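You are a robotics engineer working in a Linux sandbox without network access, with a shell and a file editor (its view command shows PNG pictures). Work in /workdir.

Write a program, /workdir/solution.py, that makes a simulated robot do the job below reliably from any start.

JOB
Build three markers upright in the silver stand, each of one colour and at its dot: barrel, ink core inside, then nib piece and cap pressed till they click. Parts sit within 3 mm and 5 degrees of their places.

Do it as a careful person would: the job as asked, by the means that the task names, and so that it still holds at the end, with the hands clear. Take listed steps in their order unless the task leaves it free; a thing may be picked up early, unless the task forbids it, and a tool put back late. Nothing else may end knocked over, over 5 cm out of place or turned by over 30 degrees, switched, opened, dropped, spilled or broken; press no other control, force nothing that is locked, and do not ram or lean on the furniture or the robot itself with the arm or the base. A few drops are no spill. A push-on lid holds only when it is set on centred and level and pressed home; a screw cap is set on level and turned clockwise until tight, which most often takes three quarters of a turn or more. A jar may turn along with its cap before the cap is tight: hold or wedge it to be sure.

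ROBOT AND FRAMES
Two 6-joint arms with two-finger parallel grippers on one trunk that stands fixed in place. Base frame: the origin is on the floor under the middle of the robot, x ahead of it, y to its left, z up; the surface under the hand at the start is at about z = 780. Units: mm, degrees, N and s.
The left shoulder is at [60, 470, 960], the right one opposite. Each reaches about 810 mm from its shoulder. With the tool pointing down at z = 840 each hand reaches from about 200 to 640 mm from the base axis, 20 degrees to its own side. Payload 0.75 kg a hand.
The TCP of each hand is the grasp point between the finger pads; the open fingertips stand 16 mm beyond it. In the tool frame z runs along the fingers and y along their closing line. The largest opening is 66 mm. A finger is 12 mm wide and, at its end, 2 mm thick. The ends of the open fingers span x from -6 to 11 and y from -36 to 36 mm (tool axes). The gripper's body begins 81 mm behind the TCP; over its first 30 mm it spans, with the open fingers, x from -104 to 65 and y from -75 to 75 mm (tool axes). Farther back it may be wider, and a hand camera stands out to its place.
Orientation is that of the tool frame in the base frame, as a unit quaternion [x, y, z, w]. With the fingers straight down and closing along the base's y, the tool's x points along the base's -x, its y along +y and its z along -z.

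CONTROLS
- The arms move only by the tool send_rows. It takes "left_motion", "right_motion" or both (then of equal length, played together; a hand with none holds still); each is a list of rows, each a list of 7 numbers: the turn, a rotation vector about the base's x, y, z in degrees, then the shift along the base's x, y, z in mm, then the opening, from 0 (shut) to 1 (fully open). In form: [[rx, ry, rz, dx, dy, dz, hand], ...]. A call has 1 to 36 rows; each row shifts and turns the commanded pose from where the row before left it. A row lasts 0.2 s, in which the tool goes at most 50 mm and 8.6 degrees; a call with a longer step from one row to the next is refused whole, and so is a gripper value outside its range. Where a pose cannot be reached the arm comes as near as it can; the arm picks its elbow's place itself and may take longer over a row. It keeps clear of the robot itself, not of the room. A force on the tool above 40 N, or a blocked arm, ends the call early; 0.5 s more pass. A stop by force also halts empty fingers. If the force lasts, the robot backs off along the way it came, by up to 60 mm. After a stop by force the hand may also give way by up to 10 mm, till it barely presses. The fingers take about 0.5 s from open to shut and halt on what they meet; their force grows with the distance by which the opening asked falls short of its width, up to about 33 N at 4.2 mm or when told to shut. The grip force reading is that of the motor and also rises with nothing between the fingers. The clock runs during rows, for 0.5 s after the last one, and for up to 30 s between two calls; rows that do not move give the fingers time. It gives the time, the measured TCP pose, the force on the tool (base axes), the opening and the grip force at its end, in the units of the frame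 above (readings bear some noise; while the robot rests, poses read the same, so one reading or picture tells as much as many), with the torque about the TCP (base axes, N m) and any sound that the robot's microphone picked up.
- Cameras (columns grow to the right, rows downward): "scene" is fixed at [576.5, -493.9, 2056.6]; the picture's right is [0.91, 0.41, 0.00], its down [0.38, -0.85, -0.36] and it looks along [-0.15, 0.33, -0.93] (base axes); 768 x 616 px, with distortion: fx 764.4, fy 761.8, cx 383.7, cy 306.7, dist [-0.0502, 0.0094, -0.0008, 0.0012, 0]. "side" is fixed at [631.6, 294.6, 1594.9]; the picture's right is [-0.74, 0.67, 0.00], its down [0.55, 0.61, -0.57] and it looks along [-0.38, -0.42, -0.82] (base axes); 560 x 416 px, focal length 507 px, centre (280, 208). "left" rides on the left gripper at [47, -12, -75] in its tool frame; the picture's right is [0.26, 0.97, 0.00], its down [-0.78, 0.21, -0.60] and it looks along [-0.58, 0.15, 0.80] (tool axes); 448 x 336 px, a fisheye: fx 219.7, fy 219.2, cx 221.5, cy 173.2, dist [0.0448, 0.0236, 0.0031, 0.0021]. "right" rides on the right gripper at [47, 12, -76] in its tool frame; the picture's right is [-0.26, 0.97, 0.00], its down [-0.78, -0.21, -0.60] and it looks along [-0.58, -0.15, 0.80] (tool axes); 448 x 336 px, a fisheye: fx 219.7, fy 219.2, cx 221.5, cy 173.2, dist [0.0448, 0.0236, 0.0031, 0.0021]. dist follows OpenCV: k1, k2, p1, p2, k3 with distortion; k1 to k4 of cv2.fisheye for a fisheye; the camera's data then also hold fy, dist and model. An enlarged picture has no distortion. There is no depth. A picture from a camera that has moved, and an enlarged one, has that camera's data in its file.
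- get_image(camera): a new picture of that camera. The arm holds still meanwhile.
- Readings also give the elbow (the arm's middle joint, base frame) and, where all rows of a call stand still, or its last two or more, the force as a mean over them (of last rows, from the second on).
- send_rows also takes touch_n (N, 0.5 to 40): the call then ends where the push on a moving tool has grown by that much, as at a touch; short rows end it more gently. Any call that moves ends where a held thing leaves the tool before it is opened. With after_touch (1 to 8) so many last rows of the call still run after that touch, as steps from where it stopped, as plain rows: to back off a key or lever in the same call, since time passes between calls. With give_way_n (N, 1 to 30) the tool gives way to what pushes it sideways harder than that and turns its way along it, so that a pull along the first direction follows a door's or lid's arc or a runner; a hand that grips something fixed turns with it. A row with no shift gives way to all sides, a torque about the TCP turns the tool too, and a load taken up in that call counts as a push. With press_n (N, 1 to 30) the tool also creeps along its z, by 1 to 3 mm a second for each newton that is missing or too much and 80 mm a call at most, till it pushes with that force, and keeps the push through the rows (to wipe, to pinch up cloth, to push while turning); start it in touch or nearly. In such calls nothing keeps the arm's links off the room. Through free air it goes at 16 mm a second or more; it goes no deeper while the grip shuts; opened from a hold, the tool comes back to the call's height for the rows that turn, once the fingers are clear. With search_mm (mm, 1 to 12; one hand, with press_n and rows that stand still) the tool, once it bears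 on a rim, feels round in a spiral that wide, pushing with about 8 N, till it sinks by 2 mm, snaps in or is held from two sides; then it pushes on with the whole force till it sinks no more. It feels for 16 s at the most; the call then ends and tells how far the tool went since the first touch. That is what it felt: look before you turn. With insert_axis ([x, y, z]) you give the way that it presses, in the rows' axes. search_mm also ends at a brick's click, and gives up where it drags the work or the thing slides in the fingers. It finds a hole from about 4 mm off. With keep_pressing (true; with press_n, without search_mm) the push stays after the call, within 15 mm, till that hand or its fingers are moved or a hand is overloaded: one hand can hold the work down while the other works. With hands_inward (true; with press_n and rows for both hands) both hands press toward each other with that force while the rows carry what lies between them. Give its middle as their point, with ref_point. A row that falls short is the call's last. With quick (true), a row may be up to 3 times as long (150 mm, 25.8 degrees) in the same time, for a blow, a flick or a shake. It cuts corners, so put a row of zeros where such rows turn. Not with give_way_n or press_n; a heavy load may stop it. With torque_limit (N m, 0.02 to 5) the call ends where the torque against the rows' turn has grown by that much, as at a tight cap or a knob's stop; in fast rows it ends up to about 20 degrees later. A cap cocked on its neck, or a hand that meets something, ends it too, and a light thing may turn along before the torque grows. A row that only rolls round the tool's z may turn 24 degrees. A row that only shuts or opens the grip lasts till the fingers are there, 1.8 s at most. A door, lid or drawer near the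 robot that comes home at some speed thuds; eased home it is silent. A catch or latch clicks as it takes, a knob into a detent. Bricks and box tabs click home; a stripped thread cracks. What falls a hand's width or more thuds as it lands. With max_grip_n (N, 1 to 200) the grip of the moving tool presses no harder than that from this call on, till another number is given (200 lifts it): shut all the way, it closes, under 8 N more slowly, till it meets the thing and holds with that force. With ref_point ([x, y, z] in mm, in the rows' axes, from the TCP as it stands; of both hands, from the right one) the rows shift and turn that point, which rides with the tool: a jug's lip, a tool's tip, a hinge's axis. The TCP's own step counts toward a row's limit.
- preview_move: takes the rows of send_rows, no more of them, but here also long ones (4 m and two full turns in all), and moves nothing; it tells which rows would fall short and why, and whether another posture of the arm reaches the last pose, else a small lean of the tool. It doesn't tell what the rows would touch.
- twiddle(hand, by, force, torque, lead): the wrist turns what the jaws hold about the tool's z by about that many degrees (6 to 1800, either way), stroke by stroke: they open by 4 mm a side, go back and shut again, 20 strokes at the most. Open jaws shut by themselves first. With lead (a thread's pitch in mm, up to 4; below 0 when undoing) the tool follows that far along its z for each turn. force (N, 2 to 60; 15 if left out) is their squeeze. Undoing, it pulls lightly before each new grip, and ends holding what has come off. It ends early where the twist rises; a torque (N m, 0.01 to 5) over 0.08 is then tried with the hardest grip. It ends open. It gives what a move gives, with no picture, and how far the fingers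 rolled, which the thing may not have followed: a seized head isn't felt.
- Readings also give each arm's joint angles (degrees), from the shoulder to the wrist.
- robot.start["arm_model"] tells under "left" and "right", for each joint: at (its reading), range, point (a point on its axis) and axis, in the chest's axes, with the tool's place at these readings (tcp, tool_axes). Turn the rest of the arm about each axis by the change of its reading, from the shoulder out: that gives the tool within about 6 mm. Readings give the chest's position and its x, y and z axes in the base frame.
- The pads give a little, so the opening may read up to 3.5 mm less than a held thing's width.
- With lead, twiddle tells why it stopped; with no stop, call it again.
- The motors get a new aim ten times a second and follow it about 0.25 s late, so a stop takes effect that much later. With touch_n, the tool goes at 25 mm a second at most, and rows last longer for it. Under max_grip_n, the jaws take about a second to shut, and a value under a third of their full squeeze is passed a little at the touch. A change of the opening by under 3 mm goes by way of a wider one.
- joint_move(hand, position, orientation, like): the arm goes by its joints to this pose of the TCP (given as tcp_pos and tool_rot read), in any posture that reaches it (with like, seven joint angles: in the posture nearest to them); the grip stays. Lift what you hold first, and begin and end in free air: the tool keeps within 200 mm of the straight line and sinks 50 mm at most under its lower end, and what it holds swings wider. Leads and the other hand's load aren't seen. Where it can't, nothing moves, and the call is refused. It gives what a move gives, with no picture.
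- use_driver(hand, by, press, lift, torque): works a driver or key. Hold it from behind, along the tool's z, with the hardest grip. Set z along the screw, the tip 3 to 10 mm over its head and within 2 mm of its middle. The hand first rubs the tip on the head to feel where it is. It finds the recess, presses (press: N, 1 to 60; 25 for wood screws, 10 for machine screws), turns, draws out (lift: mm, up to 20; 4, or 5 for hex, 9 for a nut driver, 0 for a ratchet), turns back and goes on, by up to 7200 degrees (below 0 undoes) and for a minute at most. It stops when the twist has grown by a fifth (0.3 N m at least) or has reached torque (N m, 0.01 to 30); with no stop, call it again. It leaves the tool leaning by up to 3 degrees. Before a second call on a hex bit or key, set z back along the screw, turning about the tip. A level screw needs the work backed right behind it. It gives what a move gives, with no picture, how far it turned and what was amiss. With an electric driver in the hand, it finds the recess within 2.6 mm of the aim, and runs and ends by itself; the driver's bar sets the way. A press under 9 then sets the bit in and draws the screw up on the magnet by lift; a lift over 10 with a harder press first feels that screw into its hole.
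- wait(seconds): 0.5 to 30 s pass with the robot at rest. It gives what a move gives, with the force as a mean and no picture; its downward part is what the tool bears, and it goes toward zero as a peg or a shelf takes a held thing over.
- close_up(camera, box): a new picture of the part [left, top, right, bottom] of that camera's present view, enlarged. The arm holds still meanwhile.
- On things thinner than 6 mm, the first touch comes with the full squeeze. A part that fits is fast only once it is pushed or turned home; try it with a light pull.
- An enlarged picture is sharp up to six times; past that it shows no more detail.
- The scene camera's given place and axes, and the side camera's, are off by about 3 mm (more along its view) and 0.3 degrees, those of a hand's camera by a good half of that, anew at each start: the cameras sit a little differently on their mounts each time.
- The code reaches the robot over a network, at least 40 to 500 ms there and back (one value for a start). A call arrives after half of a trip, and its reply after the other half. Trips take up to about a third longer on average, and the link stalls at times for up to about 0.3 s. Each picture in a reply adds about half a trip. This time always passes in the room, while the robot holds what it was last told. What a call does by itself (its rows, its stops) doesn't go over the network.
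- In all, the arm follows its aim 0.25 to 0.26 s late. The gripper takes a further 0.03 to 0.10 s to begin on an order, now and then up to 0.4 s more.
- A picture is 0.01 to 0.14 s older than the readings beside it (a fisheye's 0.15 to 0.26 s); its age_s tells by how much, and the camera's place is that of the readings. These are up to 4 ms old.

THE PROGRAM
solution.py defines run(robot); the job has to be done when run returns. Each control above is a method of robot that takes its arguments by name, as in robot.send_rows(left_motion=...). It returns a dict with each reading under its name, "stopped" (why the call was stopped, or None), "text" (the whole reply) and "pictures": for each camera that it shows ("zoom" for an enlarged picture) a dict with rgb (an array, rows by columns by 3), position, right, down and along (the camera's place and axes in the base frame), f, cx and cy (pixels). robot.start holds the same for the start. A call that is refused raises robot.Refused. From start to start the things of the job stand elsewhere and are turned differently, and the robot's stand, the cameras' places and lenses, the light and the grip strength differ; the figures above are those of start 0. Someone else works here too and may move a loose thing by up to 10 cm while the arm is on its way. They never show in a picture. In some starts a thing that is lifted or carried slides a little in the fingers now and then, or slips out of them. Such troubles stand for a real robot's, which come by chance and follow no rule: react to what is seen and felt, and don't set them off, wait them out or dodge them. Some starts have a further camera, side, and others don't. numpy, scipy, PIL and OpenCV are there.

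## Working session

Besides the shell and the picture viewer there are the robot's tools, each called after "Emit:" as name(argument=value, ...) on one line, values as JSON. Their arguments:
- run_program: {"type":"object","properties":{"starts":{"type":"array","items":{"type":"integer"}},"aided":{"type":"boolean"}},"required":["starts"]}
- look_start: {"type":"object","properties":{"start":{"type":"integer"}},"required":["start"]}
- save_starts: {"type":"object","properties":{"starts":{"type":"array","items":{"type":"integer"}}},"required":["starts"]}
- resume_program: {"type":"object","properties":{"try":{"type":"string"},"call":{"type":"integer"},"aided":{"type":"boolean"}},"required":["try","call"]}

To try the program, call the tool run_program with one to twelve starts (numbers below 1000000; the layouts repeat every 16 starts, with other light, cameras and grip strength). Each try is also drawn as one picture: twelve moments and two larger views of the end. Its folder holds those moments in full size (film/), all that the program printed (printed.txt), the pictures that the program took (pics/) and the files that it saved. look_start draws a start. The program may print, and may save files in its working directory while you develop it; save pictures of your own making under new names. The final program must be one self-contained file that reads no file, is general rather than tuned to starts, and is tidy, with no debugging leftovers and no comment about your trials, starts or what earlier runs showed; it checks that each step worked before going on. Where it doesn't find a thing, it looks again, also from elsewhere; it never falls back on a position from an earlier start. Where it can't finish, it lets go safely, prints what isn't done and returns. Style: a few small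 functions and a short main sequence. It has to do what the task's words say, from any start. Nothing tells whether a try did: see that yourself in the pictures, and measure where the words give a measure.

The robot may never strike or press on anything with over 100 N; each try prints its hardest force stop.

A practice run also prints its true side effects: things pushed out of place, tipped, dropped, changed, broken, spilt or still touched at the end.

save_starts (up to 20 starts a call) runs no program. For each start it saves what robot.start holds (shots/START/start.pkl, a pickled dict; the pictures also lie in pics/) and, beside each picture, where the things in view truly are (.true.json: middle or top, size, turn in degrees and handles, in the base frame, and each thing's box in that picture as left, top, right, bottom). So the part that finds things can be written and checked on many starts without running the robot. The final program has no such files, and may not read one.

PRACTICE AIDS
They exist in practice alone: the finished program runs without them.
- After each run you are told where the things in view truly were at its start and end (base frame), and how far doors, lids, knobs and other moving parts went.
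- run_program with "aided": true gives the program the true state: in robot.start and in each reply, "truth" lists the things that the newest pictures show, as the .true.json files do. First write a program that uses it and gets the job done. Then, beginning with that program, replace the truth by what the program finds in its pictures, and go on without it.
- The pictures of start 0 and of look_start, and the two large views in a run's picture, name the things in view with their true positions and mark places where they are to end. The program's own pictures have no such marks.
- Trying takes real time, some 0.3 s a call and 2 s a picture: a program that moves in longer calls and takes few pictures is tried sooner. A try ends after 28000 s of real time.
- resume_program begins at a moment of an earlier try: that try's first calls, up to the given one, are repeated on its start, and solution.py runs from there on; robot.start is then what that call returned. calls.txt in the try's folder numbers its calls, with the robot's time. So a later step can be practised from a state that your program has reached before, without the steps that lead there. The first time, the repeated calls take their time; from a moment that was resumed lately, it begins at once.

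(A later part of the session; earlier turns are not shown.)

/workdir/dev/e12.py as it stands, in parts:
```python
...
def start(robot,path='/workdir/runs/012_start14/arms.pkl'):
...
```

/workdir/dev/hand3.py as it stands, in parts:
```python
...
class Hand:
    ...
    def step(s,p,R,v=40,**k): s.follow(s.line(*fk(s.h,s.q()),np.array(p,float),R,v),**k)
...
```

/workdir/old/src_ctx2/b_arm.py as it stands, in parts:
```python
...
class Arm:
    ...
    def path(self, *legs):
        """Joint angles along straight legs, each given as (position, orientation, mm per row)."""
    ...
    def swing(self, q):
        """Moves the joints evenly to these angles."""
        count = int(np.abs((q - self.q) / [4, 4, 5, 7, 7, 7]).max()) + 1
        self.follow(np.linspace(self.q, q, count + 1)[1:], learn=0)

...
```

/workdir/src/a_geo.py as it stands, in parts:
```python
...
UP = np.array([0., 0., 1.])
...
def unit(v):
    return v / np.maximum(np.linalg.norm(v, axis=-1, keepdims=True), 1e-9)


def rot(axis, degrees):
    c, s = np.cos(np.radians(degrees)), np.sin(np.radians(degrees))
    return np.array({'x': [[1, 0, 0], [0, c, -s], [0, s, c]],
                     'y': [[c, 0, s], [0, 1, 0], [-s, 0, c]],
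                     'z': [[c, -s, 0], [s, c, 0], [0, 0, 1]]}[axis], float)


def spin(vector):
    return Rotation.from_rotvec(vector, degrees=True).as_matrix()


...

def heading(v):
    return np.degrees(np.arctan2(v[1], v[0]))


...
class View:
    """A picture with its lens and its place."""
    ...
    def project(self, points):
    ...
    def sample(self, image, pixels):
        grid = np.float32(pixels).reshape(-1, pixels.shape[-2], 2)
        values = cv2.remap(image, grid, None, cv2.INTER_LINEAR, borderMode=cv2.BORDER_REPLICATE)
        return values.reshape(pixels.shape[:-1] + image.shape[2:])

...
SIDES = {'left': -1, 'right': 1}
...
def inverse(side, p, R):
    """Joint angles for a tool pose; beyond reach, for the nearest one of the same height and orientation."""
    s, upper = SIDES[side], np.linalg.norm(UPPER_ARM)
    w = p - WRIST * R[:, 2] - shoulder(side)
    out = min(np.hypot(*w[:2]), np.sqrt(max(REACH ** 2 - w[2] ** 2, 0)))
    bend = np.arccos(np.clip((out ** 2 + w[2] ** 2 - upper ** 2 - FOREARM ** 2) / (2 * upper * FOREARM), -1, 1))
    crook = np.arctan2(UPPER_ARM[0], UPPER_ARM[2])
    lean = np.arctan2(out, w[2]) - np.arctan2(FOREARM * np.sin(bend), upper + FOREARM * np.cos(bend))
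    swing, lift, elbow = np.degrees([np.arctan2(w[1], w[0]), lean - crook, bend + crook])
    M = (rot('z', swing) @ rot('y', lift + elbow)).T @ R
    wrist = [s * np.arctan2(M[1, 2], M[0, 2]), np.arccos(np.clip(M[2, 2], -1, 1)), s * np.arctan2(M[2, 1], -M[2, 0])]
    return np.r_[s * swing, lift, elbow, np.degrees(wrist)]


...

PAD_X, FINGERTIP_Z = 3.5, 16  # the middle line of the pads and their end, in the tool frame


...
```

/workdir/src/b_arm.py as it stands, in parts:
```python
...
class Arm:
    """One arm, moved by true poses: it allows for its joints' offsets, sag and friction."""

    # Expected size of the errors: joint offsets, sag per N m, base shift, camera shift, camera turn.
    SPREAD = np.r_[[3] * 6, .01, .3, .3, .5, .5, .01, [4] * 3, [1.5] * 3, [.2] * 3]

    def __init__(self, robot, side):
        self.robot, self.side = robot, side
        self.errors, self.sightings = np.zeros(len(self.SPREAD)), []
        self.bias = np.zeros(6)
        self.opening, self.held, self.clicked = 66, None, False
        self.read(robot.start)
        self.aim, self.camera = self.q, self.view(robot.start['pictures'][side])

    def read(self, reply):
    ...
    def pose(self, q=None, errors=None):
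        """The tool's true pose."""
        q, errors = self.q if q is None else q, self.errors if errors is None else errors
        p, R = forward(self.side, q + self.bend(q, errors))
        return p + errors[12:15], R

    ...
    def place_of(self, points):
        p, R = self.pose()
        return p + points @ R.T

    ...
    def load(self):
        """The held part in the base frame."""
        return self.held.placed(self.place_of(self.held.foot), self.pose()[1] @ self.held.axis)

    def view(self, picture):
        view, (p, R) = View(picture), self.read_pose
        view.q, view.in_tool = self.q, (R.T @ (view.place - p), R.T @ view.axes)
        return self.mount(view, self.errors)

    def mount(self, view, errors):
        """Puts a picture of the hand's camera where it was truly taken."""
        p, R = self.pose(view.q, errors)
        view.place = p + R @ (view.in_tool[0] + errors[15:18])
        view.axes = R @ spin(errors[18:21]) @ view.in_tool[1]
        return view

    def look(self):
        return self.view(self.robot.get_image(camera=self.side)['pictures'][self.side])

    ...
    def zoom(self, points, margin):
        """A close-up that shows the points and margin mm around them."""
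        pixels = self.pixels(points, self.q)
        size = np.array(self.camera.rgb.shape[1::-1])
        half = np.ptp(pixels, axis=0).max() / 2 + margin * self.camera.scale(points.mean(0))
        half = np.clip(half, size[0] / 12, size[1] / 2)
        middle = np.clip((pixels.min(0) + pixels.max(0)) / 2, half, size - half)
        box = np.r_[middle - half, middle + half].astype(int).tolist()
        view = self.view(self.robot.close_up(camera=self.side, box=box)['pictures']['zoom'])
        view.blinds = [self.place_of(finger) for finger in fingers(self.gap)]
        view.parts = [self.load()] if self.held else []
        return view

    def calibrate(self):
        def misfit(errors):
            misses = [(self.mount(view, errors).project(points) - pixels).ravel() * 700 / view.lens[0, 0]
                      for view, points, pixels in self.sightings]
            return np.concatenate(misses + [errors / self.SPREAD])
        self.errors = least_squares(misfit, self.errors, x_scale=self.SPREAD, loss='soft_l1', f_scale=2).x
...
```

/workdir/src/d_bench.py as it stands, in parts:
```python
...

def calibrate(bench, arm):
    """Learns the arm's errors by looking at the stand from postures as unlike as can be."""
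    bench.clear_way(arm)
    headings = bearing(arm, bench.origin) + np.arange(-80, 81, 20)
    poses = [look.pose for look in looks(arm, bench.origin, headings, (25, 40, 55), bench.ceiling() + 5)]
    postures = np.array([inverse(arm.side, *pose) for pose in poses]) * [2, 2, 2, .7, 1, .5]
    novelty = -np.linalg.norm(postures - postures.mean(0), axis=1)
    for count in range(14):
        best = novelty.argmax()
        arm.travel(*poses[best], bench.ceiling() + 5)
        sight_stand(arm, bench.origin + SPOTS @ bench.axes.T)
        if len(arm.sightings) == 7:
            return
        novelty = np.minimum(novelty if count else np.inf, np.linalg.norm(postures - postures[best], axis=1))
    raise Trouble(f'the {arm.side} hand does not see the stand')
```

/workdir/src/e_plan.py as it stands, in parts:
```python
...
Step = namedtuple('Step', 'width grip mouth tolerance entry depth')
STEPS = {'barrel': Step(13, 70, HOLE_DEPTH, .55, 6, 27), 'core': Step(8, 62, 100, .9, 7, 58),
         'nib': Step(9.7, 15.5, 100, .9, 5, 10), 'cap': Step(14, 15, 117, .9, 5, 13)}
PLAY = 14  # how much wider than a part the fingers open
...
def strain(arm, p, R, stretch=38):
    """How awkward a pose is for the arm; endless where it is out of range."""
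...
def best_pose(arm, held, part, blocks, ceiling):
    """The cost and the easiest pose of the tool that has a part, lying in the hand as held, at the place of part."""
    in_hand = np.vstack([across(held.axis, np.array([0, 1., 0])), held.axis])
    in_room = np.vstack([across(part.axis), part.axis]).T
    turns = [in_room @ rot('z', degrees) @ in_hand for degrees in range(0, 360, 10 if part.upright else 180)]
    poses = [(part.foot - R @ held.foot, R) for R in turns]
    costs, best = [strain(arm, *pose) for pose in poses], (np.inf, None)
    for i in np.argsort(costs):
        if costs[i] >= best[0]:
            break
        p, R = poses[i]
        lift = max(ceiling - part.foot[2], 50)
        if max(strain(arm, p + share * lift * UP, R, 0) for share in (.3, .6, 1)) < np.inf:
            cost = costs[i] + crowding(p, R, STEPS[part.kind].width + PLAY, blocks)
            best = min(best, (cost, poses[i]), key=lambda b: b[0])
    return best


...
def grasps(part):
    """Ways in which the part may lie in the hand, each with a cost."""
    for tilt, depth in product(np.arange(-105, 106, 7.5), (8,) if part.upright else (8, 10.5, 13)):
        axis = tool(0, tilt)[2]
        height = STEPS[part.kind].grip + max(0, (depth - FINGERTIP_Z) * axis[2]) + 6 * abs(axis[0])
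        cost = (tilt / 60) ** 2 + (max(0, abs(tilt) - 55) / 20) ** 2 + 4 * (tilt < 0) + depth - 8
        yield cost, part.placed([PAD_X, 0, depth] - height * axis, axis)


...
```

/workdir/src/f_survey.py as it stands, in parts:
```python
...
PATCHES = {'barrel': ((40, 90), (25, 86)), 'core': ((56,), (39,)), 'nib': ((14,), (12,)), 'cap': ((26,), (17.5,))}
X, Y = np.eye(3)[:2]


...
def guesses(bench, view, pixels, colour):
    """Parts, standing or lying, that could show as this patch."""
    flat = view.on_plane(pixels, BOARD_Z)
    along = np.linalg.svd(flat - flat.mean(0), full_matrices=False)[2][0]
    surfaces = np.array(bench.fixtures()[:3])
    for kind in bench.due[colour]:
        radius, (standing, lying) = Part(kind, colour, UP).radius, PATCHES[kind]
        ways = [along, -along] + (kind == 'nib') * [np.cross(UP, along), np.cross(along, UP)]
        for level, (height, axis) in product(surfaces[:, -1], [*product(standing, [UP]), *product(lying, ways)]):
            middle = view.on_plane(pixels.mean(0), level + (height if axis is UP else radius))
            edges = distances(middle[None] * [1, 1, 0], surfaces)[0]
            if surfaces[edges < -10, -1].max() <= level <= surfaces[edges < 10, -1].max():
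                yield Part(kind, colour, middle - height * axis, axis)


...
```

View /workdir/view/a.png

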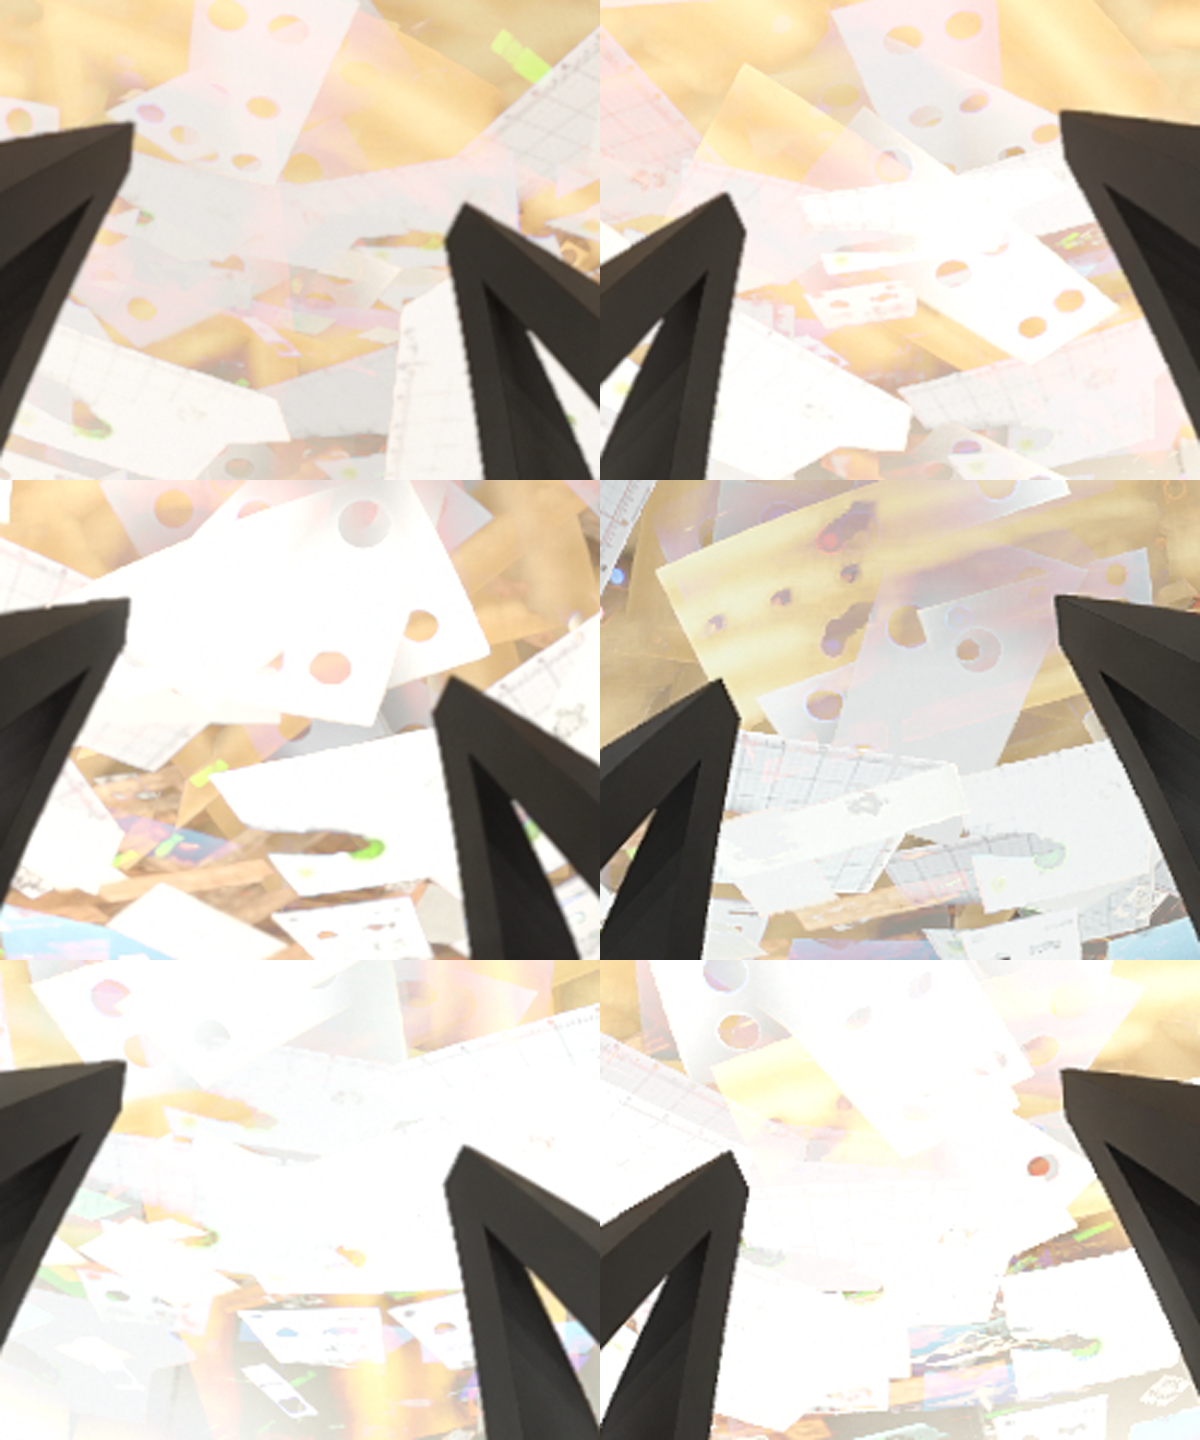

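```bash
cd /workdir; cat > dev/ft2.py <<'E'
import glob,pickle,sys
exec(open('src/a_geo.py').read())
np.set_printoptions(precision=2,suppress=True,linewidth=200)
def corner(view,grey,tip,ahead):
    u=view.project(tip); d=unit(view.project(ahead)-u)
    t=np.arange(-14,14,.2); pix=u+np.dstack(np.meshgrid(t,t))
    g=view.sample(grey,pix)
    lo=np.percentile(g,5); 
    dark=np.uint8(g<lo+.45*(np.median(g)-lo))
    dark=cv2.morphologyEx(dark,cv2.MORPH_OPEN,np.ones((3,3)))
    n,lab,st,_=cv2.connectedComponentsWithStats(dark)
    big=1+st[1:,4].argmax()
    P=pix[lab==big]; s=P@d
    return P[s>s.max()-.3].mean(0)
data=[]
for f in sorted(glob.glob('shots/*/start.pkl')):
    st=pickle.load(open(f,'rb'))
    for side in SIDES:
        v=View(st['pictures'][side]); p=np.array(st[side+'_tcp_pos']); R=Rotation.from_quat(st[side+'_tool_rot']).as_matrix()
        v.place,v.axes=R.T@(v.place-p),R.T@v.axes
        grey=np.float32(v.rgb.max(2)); gap=st[side+'_finger_gap']
        T=np.array([[9.5,s*33,16] for s in (1,-1)])
        U=np.array([corner(v,grey,t,t+[1,-np.sign(t[1])*.4,1]) for t in T])
        data.append((f,side,v,U)); print(f,side,gap,v.place,(U-v.project(T)).ravel())
def res(c): return np.concatenate([(U-v.project(np.array([c,c*[1,-1,1]]))).ravel() for f,s,v,U in data])
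r=least_squares(res,np.array([9.5,33,16]),loss='soft_l1'); print(r.x, np.std(r.fun))
c=r.x
for f,s,v,U in data:
    q=least_squares(lambda d:(U-v.project(np.array([c,c*[1,-1,1]])-d)).ravel(),np.zeros(3)); print(f,s,q.x,q.fun)
E
python3 dev/ft2.py
```

```text
shots/0/start.pkl left 66.1 [ 48.18 -11.79 -75.26] [ 1.43 -0.12  1.   -0.71]
shots/0/start.pkl right 66.1 [ 47.03  11.79 -75.17] [ 0.92  2.52 -2.57  3.29]
shots/1/start.pkl left 65.8 [ 47.13 -11.54 -75.29] [2.19 2.47 3.68 2.32]
shots/1/start.pkl right 65.9 [ 47.45  12.   -75.12] [ 3.26 -1.46 -1.19 -0.33]
shots/10/start.pkl left 66.2 [ 46.53 -13.04 -75.27] [ 0.3   4.7  -4.43  3.18]
shots/10/start.pkl right 65.7 [ 47.15  13.3  -74.94] [ 6.23 -2.15  0.31 -0.66]
shots/11/start.pkl left 65.5 [ 47.68 -11.54 -75.49] [ 1.11 -2.72 -3.65 -5.15]
shots/11/start.pkl right 66.1 [ 47.68  11.89 -75.02] [ 0.43  1.04 -3.59  2.27]
shots/12/start.pkl left 65.8 [ 47.72 -12.24 -75.67] [-2.25  1.26 -1.92  1.12]
shots/12/start.pkl right 65.8 [ 46.73  12.09 -74.92] [  7.74   3.38 -12.36  -7.36]
shots/13/start.pkl left 65.9 [ 47.3  -11.85 -75.2 ] [-2.67  0.33 -2.77 -0.12]
shots/13/start.pkl right 66.0 [ 47.58  11.74 -75.05] [-9.68 -6.36 -7.77  3.49]
shots/14/start.pkl left 66.1 [ 47.7  -12.99 -75.22] [ 0.23 -3.92 -4.23 -5.42]
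shots/14/start.pkl right 66.0 [ 46.5   12.1  -74.73] [-12.06   6.92   3.38  -0.12]
shots/15/start.pkl left 65.8 [ 47.31 -13.14 -75.56] [-1.37  0.28  1.63  0.3 ]
shots/15/start.pkl right 65.8 [ 46.33  12.29 -75.14] [4.49 4.15 4.23 3.49]
shots/16/start.pkl left 65.7 [ 46.98 -11.69 -75.47] [ 1.91  0.48 -1.52 -0.68]
shots/16/start.pkl right 65.8 [ 47.93  11.94 -74.99] [-1.6   1.   -1.63  1.48]
shots/160012/start.pkl left 66.0 [ 46.2  -12.1  -75.13] [ 2.32  3.29 -1.82  2.64]
shots/160012/start.pkl right 66.1 [ 47.42  13.34 -75.2 ] [-2.74  1.15 -0.23  0.68]
shots/160015/start.pkl left 65.9 [ 47.08 -11.89 -75.37] [-1.45  6.33  0.04  7.21]
shots/160015/start.pkl right 66.1 [ 47.48  12.34 -75.2 ] [1.09 0.36 0.83 1.3 ]
shots/1603/start.pkl left 66.0 [ 47.48 -13.34 -75.36] [-4.29  1.68 -0.17  2.68]
shots/1603/start.pkl right 65.9 [ 46.3   12.15 -75.04] [ 1.23 -1.02 -4.31  0.88]
shots/1611/start.pkl left 66.1 [ 46.58 -12.04 -75.3 ] [ 1.27  7.07 -6.06  6.74]
shots/1611/start.pkl right 66.1 [ 47.7   12.6  -75.22] [ 1.29 -2.25 -1.83 -0.45]
shots/19/start.pkl left 65.9 [ 47.08 -12.24 -75.25] [-4.13  3.27 -5.2   3.33]
shots/19/start.pkl right 65.8 [ 47.65  12.4  -75.02] [-2.82  4.12  0.56  1.51]
shots/2/start.pkl left 66.2 [ 47.33 -11.69 -75.36] [1.67 3.47 1.31 3.4 ]
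shots/2/start.pkl right 66.0 [ 47.45  12.15 -74.99] [-1.82 -3.52 -5.77 -1.71]
shots/27/start.pkl left 65.9 [ 47.33 -12.84 -75.37] [ -1.36   3.89  13.64 -13.92]
shots/27/start.pkl right 66.1 [ 46.98  12.64 -75.3 ] [ 0.09  0.75 -0.59  1.27]
shots/3/start.pkl left 65.9 [ 48.13 -12.69 -75.23] [ 1.3   1.7  -0.18  1.95]
shots/3/start.pkl right 65.8 [ 46.55  11.85 -75.14] [2.29 0.35 0.73 1.27]
shots/31/start.pkl left 66.0 [ 47.55 -12.78 -75.68] [-0.8  -0.13 -5.5  -1.34]
shots/31/start.pkl right 66.1 [ 46.36  12.05 -75.31] [-0.35  0.65 -0.13  1.33]
shots/4/start.pkl left 66.1 [ 47.93 -12.19 -75.16] [ 1.5   0.7  -3.96 -0.51]
shots/4/start.pkl right 66.1 [ 46.98  11.74 -75.1 ] [-4.83  2.28 -4.76  3.49]
shots/5/start.pkl left 65.9 [ 46.11 -12.29 -75.73] [4.82 3.32 2.6  2.47]
shots/5/start.pkl right 66.1 [ 47.3   12.75 -75.06] [ 1.76 -1.58  1.3  -1.1 ]
shots/6/start.pkl left 65.9 [ 46.93 -11.99 -75.42] [ 6.09  3.14 -0.67  0.96]
shots/6/start.pkl right 66.0 [ 47.5   12.05 -75.2 ] [-3.47 -3.83 -4.43 -1.92]
shots/7/start.pkl left 66.0 [ 47.53 -12.09 -75.41] [-0.02  4.36 -1.38  4.28]
shots/7/start.pkl right 66.2 [ 47.12  12.24 -74.94] [-1.82  0.08 -1.16  0.29]
shots/8/start.pkl left 65.9 [ 47.13 -13.29 -75.14] [-1.77  4.28 -4.36  4.09]
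shots/8/start.pkl right 66.1 [ 47.    13.25 -75.06] [0.49 3.75 3.29 3.28]
shots/9/start.pkl left 65.9 [ 47.3  -12.   -75.22] [-4.31  1.15 -1.48  2.42]
shots/9/start.pkl right 66.1 [ 47.65  12.15 -75.23] [ 0.58  0.02 -1.79  1.27]
[ 9.35 33.11 14.98] 3.4538859823793446
shots/0/start.pkl left [-0.53 -0.53 -0.97] [-0.05  0.17  0.03 -0.15]
shots/0/start.pkl right [-0.06  0.49  1.77] [-0.   -0.01  0.    0.01]
shots/1/start.pkl left [ 0.9  -1.79 -1.55] [-0.05  0.19  0.04 -0.17]
shots/1/start.pkl right [-1.53 -0.84  1.45] [-0.01 -0.04  0.01  0.04]
shots/10/start.pkl left [0.34 0.84 2.75] [-0.12  0.41  0.08 -0.38]
shots/10/start.pkl right [-1.82 -2.04  2.17] [-0.03 -0.13  0.04  0.14]
shots/11/start.pkl left [-2.85  1.29  1.15] [-0.16  0.56  0.1  -0.53]
shots/11/start.pkl right [-0.83  0.65  1.92] [-0.02 -0.08  0.03  0.09]
shots/12/start.pkl left [ 0.81  0.79 -1.33] [-0.07  0.25  0.05 -0.23]
shots/12/start.pkl right [-5.21 -0.41  8.63] [ 1.42  7.27 -2.36 -7.85]
shots/13/start.pkl left [ 0.31  1.23 -1.27] [-0.1   0.35  0.06 -0.33]
shots/13/start.pkl right [-2.11  3.98 -0.77] [-0.85 -4.18  1.35  4.52]
shots/14/start.pkl left [-2.87  1.72  0.6 ] [-0.04  0.14  0.03 -0.14]
shots/14/start.pkl right [  6.13   4.02 -12.73] [ 0.32  1.57 -0.47 -1.67]
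shots/15/start.pkl left [ 0.93 -0.38 -3.28] [-0.1   0.35  0.07 -0.33]
shots/15/start.pkl right [ 2.02 -1.58 -0.54] [ 0.    0.01 -0.   -0.01]
shots/16/start.pkl left [-1.12  0.12  1.06] [-0.04  0.14  0.03 -0.13]
shots/16/start.pkl right [ 0.18  0.92 -0.83] [-0.04 -0.18  0.05  0.19]
shots/160012/start.pkl left [-0.1  -0.18  2.13] [ 0.03 -0.09 -0.02  0.09]
shots/160012/start.pkl right [ 0.87  1.06 -2.76] [-0.01 -0.03  0.01  0.03]
shots/160015/start.pkl left [ 3.2  -0.57 -0.83] [-0.  0.  0. -0.]
shots/160015/start.pkl right [ 0.28 -0.34 -0.85] [-0.09 -0.47  0.14  0.5 ]
shots/1603/start.pkl left [ 2.45  0.43 -3.89] [-0.05  0.18  0.03 -0.17]
shots/1603/start.pkl right [-1.86  0.33  2.54] [-0.03 -0.16  0.05  0.18]
shots/1611/start.pkl left [0.87 0.8  4.82] [ 0.1  -0.36 -0.07  0.34]
shots/1611/start.pkl right [-1.59 -0.22  0.68] [-0.08 -0.42  0.13  0.45]
shots/19/start.pkl left [ 1.58  1.85 -0.05] [-0.05  0.17  0.03 -0.16]
shots/19/start.pkl right [ 2.12  1.17 -3.26] [ 0.16  0.78 -0.23 -0.83]
shots/2/start.pkl left [ 0.98 -1.09 -0.17] [-0.01  0.03  0.01 -0.03]
shots/2/start.pkl right [-2.76  1.19  1.1 ] [-0.02 -0.12  0.04  0.12]
shots/27/start.pkl left [-0.12 -3.58 -9.71] [-2.96  9.95  1.92 -9.3 ]
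shots/27/start.pkl right [ 0.09  0.21 -0.53] [-0.04 -0.18  0.06  0.19]
shots/3/start.pkl left [ 0.19 -0.39  0.09] [ 0.07 -0.26 -0.05  0.24]
shots/3/start.pkl right [-0.01 -0.69 -0.04] [-0.07 -0.34  0.1   0.37]
shots/31/start.pkl left [-1.27  1.83  1.58] [-0.05  0.17  0.03 -0.16]
shots/31/start.pkl right [ 0.32  0.27 -1.1 ] [-0.07 -0.35  0.11  0.38]
shots/4/start.pkl left [-1.43  0.9   2.32] [ 0. -0. -0.  0.]
shots/4/start.pkl right [ 0.33  2.57 -0.2 ] [-0.08 -0.42  0.13  0.45]
shots/5/start.pkl left [-0.11 -1.89  1.17] [-0.02  0.05  0.01 -0.05]
shots/5/start.pkl right [-0.5  -0.85 -1.34] [-0.04 -0.2   0.06  0.21]
shots/6/start.pkl left [-1.6 -1.   3.9] [-0.05  0.18  0.03 -0.17]
shots/6/start.pkl right [-2.11  1.47 -0.84] [-0.1  -0.48  0.15  0.52]
shots/7/start.pkl left [ 1.33 -0.09  0.6 ] [-0.02  0.06  0.01 -0.05]
shots/7/start.pkl right [-0.    0.8  -1.58] [-0.02 -0.1   0.03  0.11]
shots/8/start.pkl left [1.25 1.12 1.24] [-0.02  0.08  0.01 -0.07]
shots/8/start.pkl right [ 2.46 -0.23 -2.51] [-0.06 -0.3   0.09  0.32]
shots/9/start.pkl left [ 1.99  0.93 -3.13] [ 0.02 -0.09 -0.02  0.08]
shots/9/start.pkl right [-0.63  0.21  0.61] [-0.06 -0.3   0.09  0.32]
```

```bash
cd /workdir; cat dev/cal2.py | head -70; ./lg 025 'cal|stand'; cat runs/025_start3/pics/011_left.json; head -20 runs/025_start3/calls.txt | cut -c1-200
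```

```text
from lib import *
from pnp1 import moved
from scipy.optimize import least_squares
D=pickle.load(open('cal.pkl','rb'))
def grav(h,q):
    p,R,J,P=fk(h,q,True); A=J[3:].T
    ms=[((P[0]+P[2])/2,1.,1),((P[2]+P[3])/2,.9,2),(P[3]+70*R[:,2],.9,5)]
    return np.array([sum(A[j]@np.cross(c-P[j],[0,0,-9.81e-3*m]) for c,m,k in ms if k>=j) for j in range(6)])
def model(h,d,x,mode):
    cam=d['cam']; p,R=pose(d['r'],h); q=ik(h,p,R,joints(d['r'],h))
    dq=x[:6].copy()
    if 'flex' in mode: dq+=x[12:18]*d['g']
    if 'play' in mode: dq+=x[18:24]*np.tanh(d['g']/.03)
    if 'lead' in mode: dq+=x[18:24]*(ik(h,*d['cmd'],q)-q)
    p2,R2=fk(h,q+dq); 
    if 'base' in mode: 
        B=Rot.from_rotvec(x[27:30],degrees=True).as_matrix(); p2=B@(p2-shoulder(h))+shoulder(h)+x[24:27]; R2=B@R2
    dR=R2@Rot.from_rotvec(x[9:12],degrees=True).as_matrix()@R.T
    c=dict(cam); c['position']=p2+R2@(R.T@(cam['position']-p)+x[6:9])
    for k in('right','down','along'): c[k]=dR@cam[k]
    return c
for (st,h),ds in D.items():
    for d in ds: d['g']=grav(h,joints(d['r'],h))
    for mode in('','flex','flex play','flex base','flex lead'):
        sig=np.r_[[3]*6,[2]*3,[.3]*3,[1]*6,[.5]*6,[5]*3,[1]*3]
        f=lambda x:np.r_[np.concatenate([(project(model(h,d,x,mode),d['M'])-d['uv']).ravel() for d in ds])/.3,x/sig]
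        s=least_squares(f,np.zeros(30)); x=s.x
        ep=[];er=[]
        for d in ds:
            c=model(h,d,x,mode); t=moved(d['cam'],d['x'])
            A=lambda c:np.array([c['right'],c['down'],c['along']]).T
            ep.append(c['position']-t['position']); er.append(Rot.from_matrix(A(c)@A(t).T).as_rotvec(degrees=True))
        print(st,h,f'[{mode}] rms px %.2f'%(np.std(s.fun[:-30])*.3),'pos',np.std(ep,0),'rot',np.std(er,0))
        if mode in('flex play',): print('     off',x[:6],'cam',x[6:12],'\n     flex',x[12:18],'play',x[18:24])
[6 t14 r17] stand [464.05 .32 825.] -.20173768868694708 {'red': array([472.25, 55.29, 825.]), 'purple': array([472.05, .29, 825.]), 'blue': array([471.86, -54.71, 825.])}
[24 t68 r76] cal left [-.21 -.33 -1.42 .82 .21 .74 -0. .01 .33 -.54 .16 -0. -.66 .46 -2.5 2.37 1.19 .95 -.37 -.16 -.03] [.15, .19, .12, .25, .21, .14, .1]
[41 t123 r135] cal right [.37 .26 -.65 -1.76 1.79 -4.09 -0. -.01 .02 .18 -.01 -0. -.43 3.32 -2.67 -1.3 -.62 -.41 .32 -.21 -.01] [.15, .19, .09, .13, .07, .08, .08]
{"position": [365.2, 112.6, 1002.6], "right": [0.5647, 0.8249, -0.0261], "down": [0.6274, -0.4086, 0.6629], "along": [0.5362, -0.3906, -0.7482], "f": 219.7, "cx": 221.5, "cy": 173.2, "fy": 219.2, "dist": [0.0448, 0.0236, 0.0031, 0.0021], "model": "fisheye", "age_s": 0.221}1 0.8 s joint_move
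2 1.6 s joint_move
3 7.6 s send_rows
4 14.0 s send_rows
5 14.1 s get_image
6 14.3 s close_up
7 20.6 s send_rows
8 20.7 s get_image
9 25.0 s send_rows
10 25.1 s get_image
11 30.5 s send_rows
12 30.6 s get_image
13 37.5 s send_rows
14 37.6 s get_image
15 42.2 s send_rows
16 42.3 s get_image
17 49.0 s send_rows
18 49.1 s get_image
19 57.0 s send_rows
20 57.1 s get_image
```

```bash
cd /workdir; cat > dev/ft3.py <<'E'
import glob,pickle,sys,json
for m in 'a_geo b_arm c_parts'.split(): exec(open(f'src/{m}.py').read())
np.set_printoptions(precision=2,suppress=True,linewidth=200)
exec(open('dev/ft2.py').read().split('data=[]')[0].split('\n',3)[3])
D=pickle.load(open('dev/cal.pkl','rb'))
class Rb: pass
for (st,h),ds in D.items():
    d=ds[0]
    rb=Rb(); rb.start=dict(d['r'],pictures={h:dict(d['cam'],rgb=np.zeros((336,448,3),np.uint8))},text='')
    arm=Arm(rb,h)
    S=[]
    for d in ds:
        arm.read(dict(d['r'],text='')); S.append((arm.view(dict(d['cam'],rgb=None)),d['M'],d['uv']))
    run={9:'010_start9',14:'010_start14',34:'010_start34'}[int(st)] if str(st).isdigit() else st
    fs=sorted(glob.glob(f'runs/{run}/pics/*_{h}.png'))[:9]
    m=np.float32(np.max([cv2.imread(f) for f in fs],0).max(2))
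    import copy
    v=copy.copy(S[0][0]); v.place=np.mean([s[0].in_tool[0] for s in S],0); v.axes=S[0][0].in_tool[1]
    T=np.array([[9.35,s*33.1,15] for s in (1,-1)])
    U=np.array([corner(v,m,t,t+[1,-np.sign(t[1])*.4,1]) for t in T])
    q=least_squares(lambda d:(U-v.project(T-d)).ravel(),np.zeros(3)); c=q.x
    print(st,h,len(S),'tips',c,q.fun)
    for name,sc,st_,fix in (('free',5,1,0),('prior',1.5,.2,0),('fixed',.01,.2,1)):
        sp=arm.SPREAD.copy(); sp[15:18]=sc; sp[18:21]=st_
        e0=np.zeros(21); e0[15:18]=c*fix
        def misfit(e): return np.concatenate([(arm.mount(v,e).project(P)-u).ravel()*700/v.lens[0,0] for v,P,u in S]+[(e-e0)/sp])
        r=least_squares(misfit,e0,x_scale=sp,loss='soft_l1',f_scale=2)
        print('   ',name,'rms %.2f'%np.std(r.fun[:-21]),r.x[:6],r.x[6:12],r.x[12:15],r.x[15:18],r.x[18:])
E
python3 dev/ft3.py
```

```text
9 right 22 tips [ 0.09 -0.37  0.24] [-0.06 -0.29  0.09  0.31]
    free rms 0.91 [-1.69 -0.63 -0.32  5.02  0.05  2.01] [ 0.    0.    0.15  0.36  0.05 -0.  ] [ 0.14 -2.93  0.34] [-0.24 -0.47  2.54] [-0.37 -0.36  0.44]
    prior rms 0.92 [-1.68 -0.67 -0.18  5.02  0.07  2.44] [-0.    0.    0.12  0.24 -0.04 -0.  ] [ 0.24 -2.94 -0.26] [-0.27 -0.68  2.05] [-0.33 -0.29  0.03]
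    fixed rms 0.95 [-1.66 -0.71  0.03  5.04  0.12  2.36] [-0.    0.01  0.06 -0.24 -0.46 -0.  ] [ 0.52 -2.74 -1.72] [ 0.08 -0.37  0.24] [-0.26 -0.3   0.13]
9 left 21 tips [ 1.92  0.98 -3.01] [-0.03  0.11  0.02 -0.1 ]
    free rms 0.77 [ 0.26  0.64 -1.46 -0.79  1.32  2.16] [ 0.   -0.02  0.19  0.13  0.2  -0.  ] [ 2.05 -0.39  1.11] [ 2.98  0.18 -2.58] [-0.31 -0.52  0.14]
    prior rms 0.78 [ 0.25  0.59 -1.45 -0.79  1.3   2.02] [-0.   -0.02  0.2   0.18  0.21 -0.  ] [ 2.   -0.35  1.08] [ 2.72  0.16 -2.46] [-0.28 -0.47 -0.  ]
    fixed rms 0.84 [ 0.23  0.37 -1.39 -0.79  1.3   2.23] [ 0.   -0.01  0.2   0.14  0.08 -0.  ] [ 1.86 -0.49 -0.21] [ 1.92  0.98 -3.01] [-0.1  -0.21  0.23]
14 right 24 tips [-0.01 -1.36 -1.72] [-0.02 -0.11  0.03  0.11]
    free rms 0.70 [-0.36  0.15 -0.6   1.39 -0.84  1.45] [-0.   -0.02  0.15  0.03  0.01 -0.  ] [-2.97 -2.01  0.28] [-0.35 -0.39  0.1 ] [ 0.42 -0.26  0.18]
    prior rms 0.70 [-0.37  0.13 -0.56  1.39 -0.84  1.61] [ 0.   -0.01  0.14  0.    0.01 -0.  ] [-3.09 -1.96  0.16] [-0.39 -0.59  0.04] [ 0.4  -0.23  0.01]
    fixed rms 0.76 [-0.41  0.25 -0.85  1.38 -0.59  2.15] [ 0.   -0.01  0.17 -0.4  -0.43  0.  ] [-2.93 -0.98 -1.03] [-0.01 -1.36 -1.72] [ 0.31 -0.22 -0.51]
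14 left 19 tips [-2.32  1.86  0.35] [-0.08  0.26  0.05 -0.24]
    free rms 0.53 [-0.04 -0.32  0.34  0.01 -0.01 -2.78] [-0.    0.01 -0.07 -0.22 -0.07  0.  ] [-0.08 -0.3  -0.58] [-1.72  1.23  1.1 ] [-0.06 -0.24 -0.  ]
    prior rms 0.53 [-0.04 -0.38  0.38  0.01  0.   -2.79] [-0.    0.01 -0.08 -0.28 -0.09  0.  ] [-0.08 -0.38 -0.94] [-1.79  1.21  0.89] [-0.06 -0.2  -0.01]
    fixed rms 0.55 [-0.09 -0.5   0.42  0.    0.01 -2.6 ] [ 0.    0.02 -0.09 -0.34 -0.08  0.  ] [-0.64 -0.69 -1.93] [-2.32  1.86  0.35] [ 0.07 -0.09  0.18]
34 right 19 tips [ 0.3   1.73 -0.16] [-0.05 -0.22  0.07  0.24]
    free rms 0.61 [ 0.3   0.44 -0.37 -0.3   1.57 -2.66] [ 0.   -0.04  0.07 -0.15 -0.03  0.  ] [ 6.31 -2.1   0.35] [-0.14  1.2  -0.13] [-0.15 -0.11 -0.34]
    prior rms 0.61 [ 0.31  0.43 -0.37 -0.3   1.57 -2.96] [ 0.   -0.04  0.07 -0.15 -0.03  0.  ] [ 6.35 -2.13  0.29] [-0.25  1.49 -0.16] [-0.14 -0.1  -0.03]
    fixed rms 0.63 [ 0.32  0.46 -0.29 -0.28  1.63 -2.95] [-0.   -0.04  0.05 -0.18 -0.06  0.  ] [ 6.6  -2.11 -0.05] [ 0.3   1.73 -0.16] [-0.07 -0.26 -0.03]
34 left 25 tips [-0.11  1.34 -0.63] [-0.01  0.04  0.01 -0.04]
    free rms 1.22 [ 0.16  0.07  0.23 -0.15  0.91  2.07] [-0.    0.   -0.05  0.09 -0.1   0.  ] [ 4.83  2.43 -0.57] [-1.71 -0.04 -1.39] [-0.36 -0.15  0.2 ]
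    prior rms 1.22 [ 0.14  0.04  0.28 -0.15  0.89  1.88] [-0.    0.01 -0.06  0.08 -0.09  0.  ] [ 4.69  2.21 -0.34] [-1.67 -0.03 -1.29] [-0.31 -0.15  0.01]
    fixed rms 1.26 [ 0.05  0.15  0.41 -0.17  0.87  2.5 ] [ 0.    0.01 -0.07 -0.08 -0.15  0.  ] [4.22 0.66 2.43] [-0.11  1.34 -0.63] [-0.12 -0.3   0.65]
```

```bash
cd /workdir; cat dev/e14.py; python3 - <<'E'
import json
t=json.load(open('shots/11/pics/000_scene.true.json')) if __import__('os').path.exists('shots/11/pics/000_scene.true.json') else None
import glob; print(glob.glob('shots/11/**',recursive=True))
for x in (t if isinstance(t,list) else t.get('things',t)):
    if 'cap' in str(x.get('name')): print(x)
E
```

```text
def run(robot):
    robot=Spy(robot); bench=Bench(robot)
    for arm in bench.arms: arm.resync()
    bench.park(); find_stand(bench)
    for arm in bench.arms: calibrate(bench,arm)
    survey(bench,list(product(SHAPES,COLOURS)))
    for p in list(bench.loose.values()):
        if p.kind=='cap' and not p.upright:
            for d in (0,180):
              for sl in (35,50):
                v=look_at(bench,p.ends(),8,[heading(p.axis)+d+e for e in (-30,-15,0,15,30)],(sl,))
                if v: t=tag(); keep('end'+t,v,p); savepic('end'+t,v.rgb); log('end',t,d,sl,unit(p.at(17)-v.place),p.axis)
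    bench.park(); log('end'); print(_S['calls'],_S['pics'],time.time()-_T0)
['shots/11/', 'shots/11/start.pkl', 'shots/11/pics', 'shots/11/pics/000_scene.png', 'shots/11/pics/000_left.json', 'shots/11/pics/000_left.png', 'shots/11/pics/000_side.true.json', 'shots/11/pics/000_scene.json', 'shots/11/pics/000_scene.true.json', 'shots/11/pics/000_right.true.json', 'shots/11/pics/000_right.png', 'shots/11/pics/000_left.true.json', 'shots/11/pics/000_side.json', 'shots/11/pics/000_right.json', 'shots/11/pics/000_side.png']
{'name': 'red marker cap', 'centre': [316.0, -226.0, 808.0], 'size': [14.0, 14.0, 35.0], 'yaw': 148.0, 'tilt': 0, 'foot_top_z': [791.0, 826.0], 'box': [498, 354, 512, 366]}
{'name': 'purple marker cap', 'centre': [282.0, -296.0, 787.0], 'size': [14.0, 14.0, 35.0], 'yaw': -90.0, 'tilt': 90, 'foot_top_z': [779.0, 795.0], 'box': [519, 397, 541, 423]}
{'name': 'blue marker cap', 'centre': [366.0, -420.0, 787.0], 'size': [14.0, 14.0, 35.0], 'yaw': -5.0, 'tilt': 90, 'foot_top_z': [777.0, 797.0], 'box': [624, 401, 651, 425]}
{'name': 'dark green fine tip cap', 'centre': [609.0, 72.0, 787.0], 'size': [14.0, 13.0, 35.0], 'yaw': 54.0, 'tilt': 90, 'foot_top_z': [780.0, 793.0], 'box': [435, 77, 460, 95]}
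```

```bash
cd /workdir; cp -r src old/src_ctx4 2>/dev/null; python3 - <<'E'
import re
def sub(path,a,b,count=1):
    s=open(path).read()
    assert a in s,(path,a)
    open(path,'w').write(s.replace(a,b,count))
sub('src/a_geo.py','''def heading(v):''','''def swing(start, to):
    """The least rotation that takes one direction to another."""
    return spin(unit(np.cross(start, to)) * np.degrees(np.arccos(np.clip(start @ to, -1, 1))))


def heading(v):''')
sub('src/a_geo.py','''    swing, lift, elbow = np.degrees([np.arctan2(w[1], w[0]), lean - crook, bend + crook])
    M = (rot('z', swing) @''','''    waist, lift, elbow = np.degrees([np.arctan2(w[1], w[0]), lean - crook, bend + crook])
    M = (rot('z', waist) @''')
sub('src/a_geo.py','np.r_[s * swing, lift','np.r_[s * waist, lift')
sub('src/a_geo.py','''PAD_X, FINGERTIP_Z = 3.5, 16  # the middle line of the pads and their end, in the tool frame
''','''# In the tool frame: the middle between the pads, their end, and the open fingers' corners that the camera sees.
PAD, FINGERTIP_Z = np.array([3.5, 0, 8]), 16
CORNERS = np.array([[9.4, 33.1, 15.4], [9.4, -33.1, 15.4]])
''')
sub('src/b_arm.py','''self.errors, self.sightings = np.zeros(len(self.SPREAD)), []''','''self.errors, self.sightings, self.corners = np.zeros(len(self.SPREAD)), [], None''')
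sub('src/b_arm.py','''            misses = [(self.mount(view, errors).project(points) - pixels).ravel() * 700 / view.lens[0, 0]
                      for view, points, pixels in self.sightings]
            return np.concatenate(misses + [errors / self.SPREAD])''','''            misses = [self.mount(view, errors).project(points) - pixels for view, points, pixels in self.sightings]
            if self.corners is not None:
                p, R = self.pose(self.camera.q, errors)
                misses.append(self.mount(self.camera, errors).project(p + CORNERS @ R.T) - self.corners)
            return np.r_[3.2 * np.vstack(misses).ravel(), errors / self.SPREAD]''')
sub('src/b_arm.py','''[4] * 3, [1.5] * 3, [.2] * 3]''','''[4] * 3, [1.5] * 3, [.25] * 3]''')
sub('src/b_arm.py','''    def view(self, picture):
        view, (p, R) = View(picture), self.read_pose''','''    def view(self, reply, name):
        self.read(reply)
        view, (p, R) = View(reply['pictures'][name]), self.read_pose''')
sub('src/b_arm.py','''        self.read(robot.start)
        self.aim, self.camera = self.q, self.view(robot.start['pictures'][side])''','''        self.camera = self.view(robot.start, side)
        self.aim = self.q''')
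sub('src/b_arm.py','''self.view(self.robot.get_image(camera=self.side)['pictures'][self.side])''','''self.view(self.robot.get_image(camera=self.side), self.side)''')
sub('src/b_arm.py','''self.view(self.robot.close_up(camera=self.side, box=box)['pictures']['zoom'])''','''self.view(self.robot.close_up(camera=self.side, box=box), 'zoom')''')
sub('src/d_bench.py','''def calibrate(bench, arm):''','''def sight_fingers(arm):
    """Adds the corners of the open fingers, which stay dark in all its pictures, to the arm's calibration."""
    grey, ticks = np.float32(np.max([view.rgb for view, _, _ in arm.sightings], (0, 3))), np.arange(-14, 14, .2)
    corners = []
    for corner in CORNERS:
        near, beyond = arm.pixels(arm.place_of(np.array([corner, corner + [1, -.012 * corner[1], 1]])), arm.q)
        pixels = near + np.dstack(np.meshgrid(ticks, ticks))
        shades = arm.camera.sample(grey, pixels)
        dark = pixels[shades < np.percentile(shades, [5, 50]) @ [.55, .45]]
        reach = dark @ unit(beyond - near)
        corners.append(dark[reach > reach.max() - .3].mean(0))
    arm.corners = np.array(corners)
    arm.calibrate()


def calibrate(bench, arm):''')
sub('src/d_bench.py','''        if len(arm.sightings) == 7:
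            return
''','''        if len(arm.sightings) == 7:
            return sight_fingers(arm)
''')
sub('src/e_plan.py','[PAD_X, 0, depth]','[PAD[0], 0, depth]')
sub('src/e_plan.py',"Step(9.7, 15.5,","Step(9.7, 16.5,")
sub('src/e_plan.py','''    costs, best = [strain(arm, *pose) for pose in poses], (np.inf, None)
''','''    step, best = STEPS[part.kind], (np.inf, None)
    costs = [(strain(arm, p, R) + strain(arm, p + step.depth * UP, R, 0)) / 2 for p, R in poses]
''')
sub('src/e_plan.py','STEPS[part.kind].width + PLAY, blocks','step.width + PLAY, blocks')
sub('src/f_survey.py','''        ways = [along, -along] + (kind == 'nib') * [np.cross(UP, along), np.cross(along, UP)]
''','''        ways = [along, -along]
        if kind == 'nib':
            ways = [unit(way - NIB_SLOPE * UP) for way in (*ways, np.cross(UP, along), np.cross(along, UP))]
''')
sub('src/f_survey.py','''X, Y = np.eye(3)[:2]
''','''NIB_SLOPE = .13  # a lying nib piece rests on its collar and on the end of its neck
X, Y = np.eye(3)[:2]
''')
E
grep -n "PAD_X" src/*.py; grep -n "in_tool" src/*.py dev/log.py
```

```text
src/g_handle.py:5:PAD = np.array([PAD_X, 0, 8])  # the middle between the pads, in the tool frame
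src/b_arm.py:65:        view.q, view.in_tool = self.q, (R.T @ (view.place - p), R.T @ view.axes)
src/b_arm.py:71:        view.place = p + R @ (view.in_tool[0] + errors[15:18])
src/b_arm.py:72:        view.axes = R @ spin(errors[18:21]) @ view.in_tool[1]
src/e_plan.py:40:        p = point - distance * sight - R @ arm.camera.in_tool[0]
src/g_handle.py:128:    own = heading(point - arm.place_of(arm.camera.in_tool[0]))
dev/log.py:110:wrap('post_watcher',lambda r,c,b,a,pt,but:log('   watcher',b.other(a).pose()[0],'sight',unit(pt-b.other(a).place_of(b.other(a).camera.in_tool[0])),'own',unit(pt-a.place_of(a.camera.in_tool[0])),'holder q',a.q))
```

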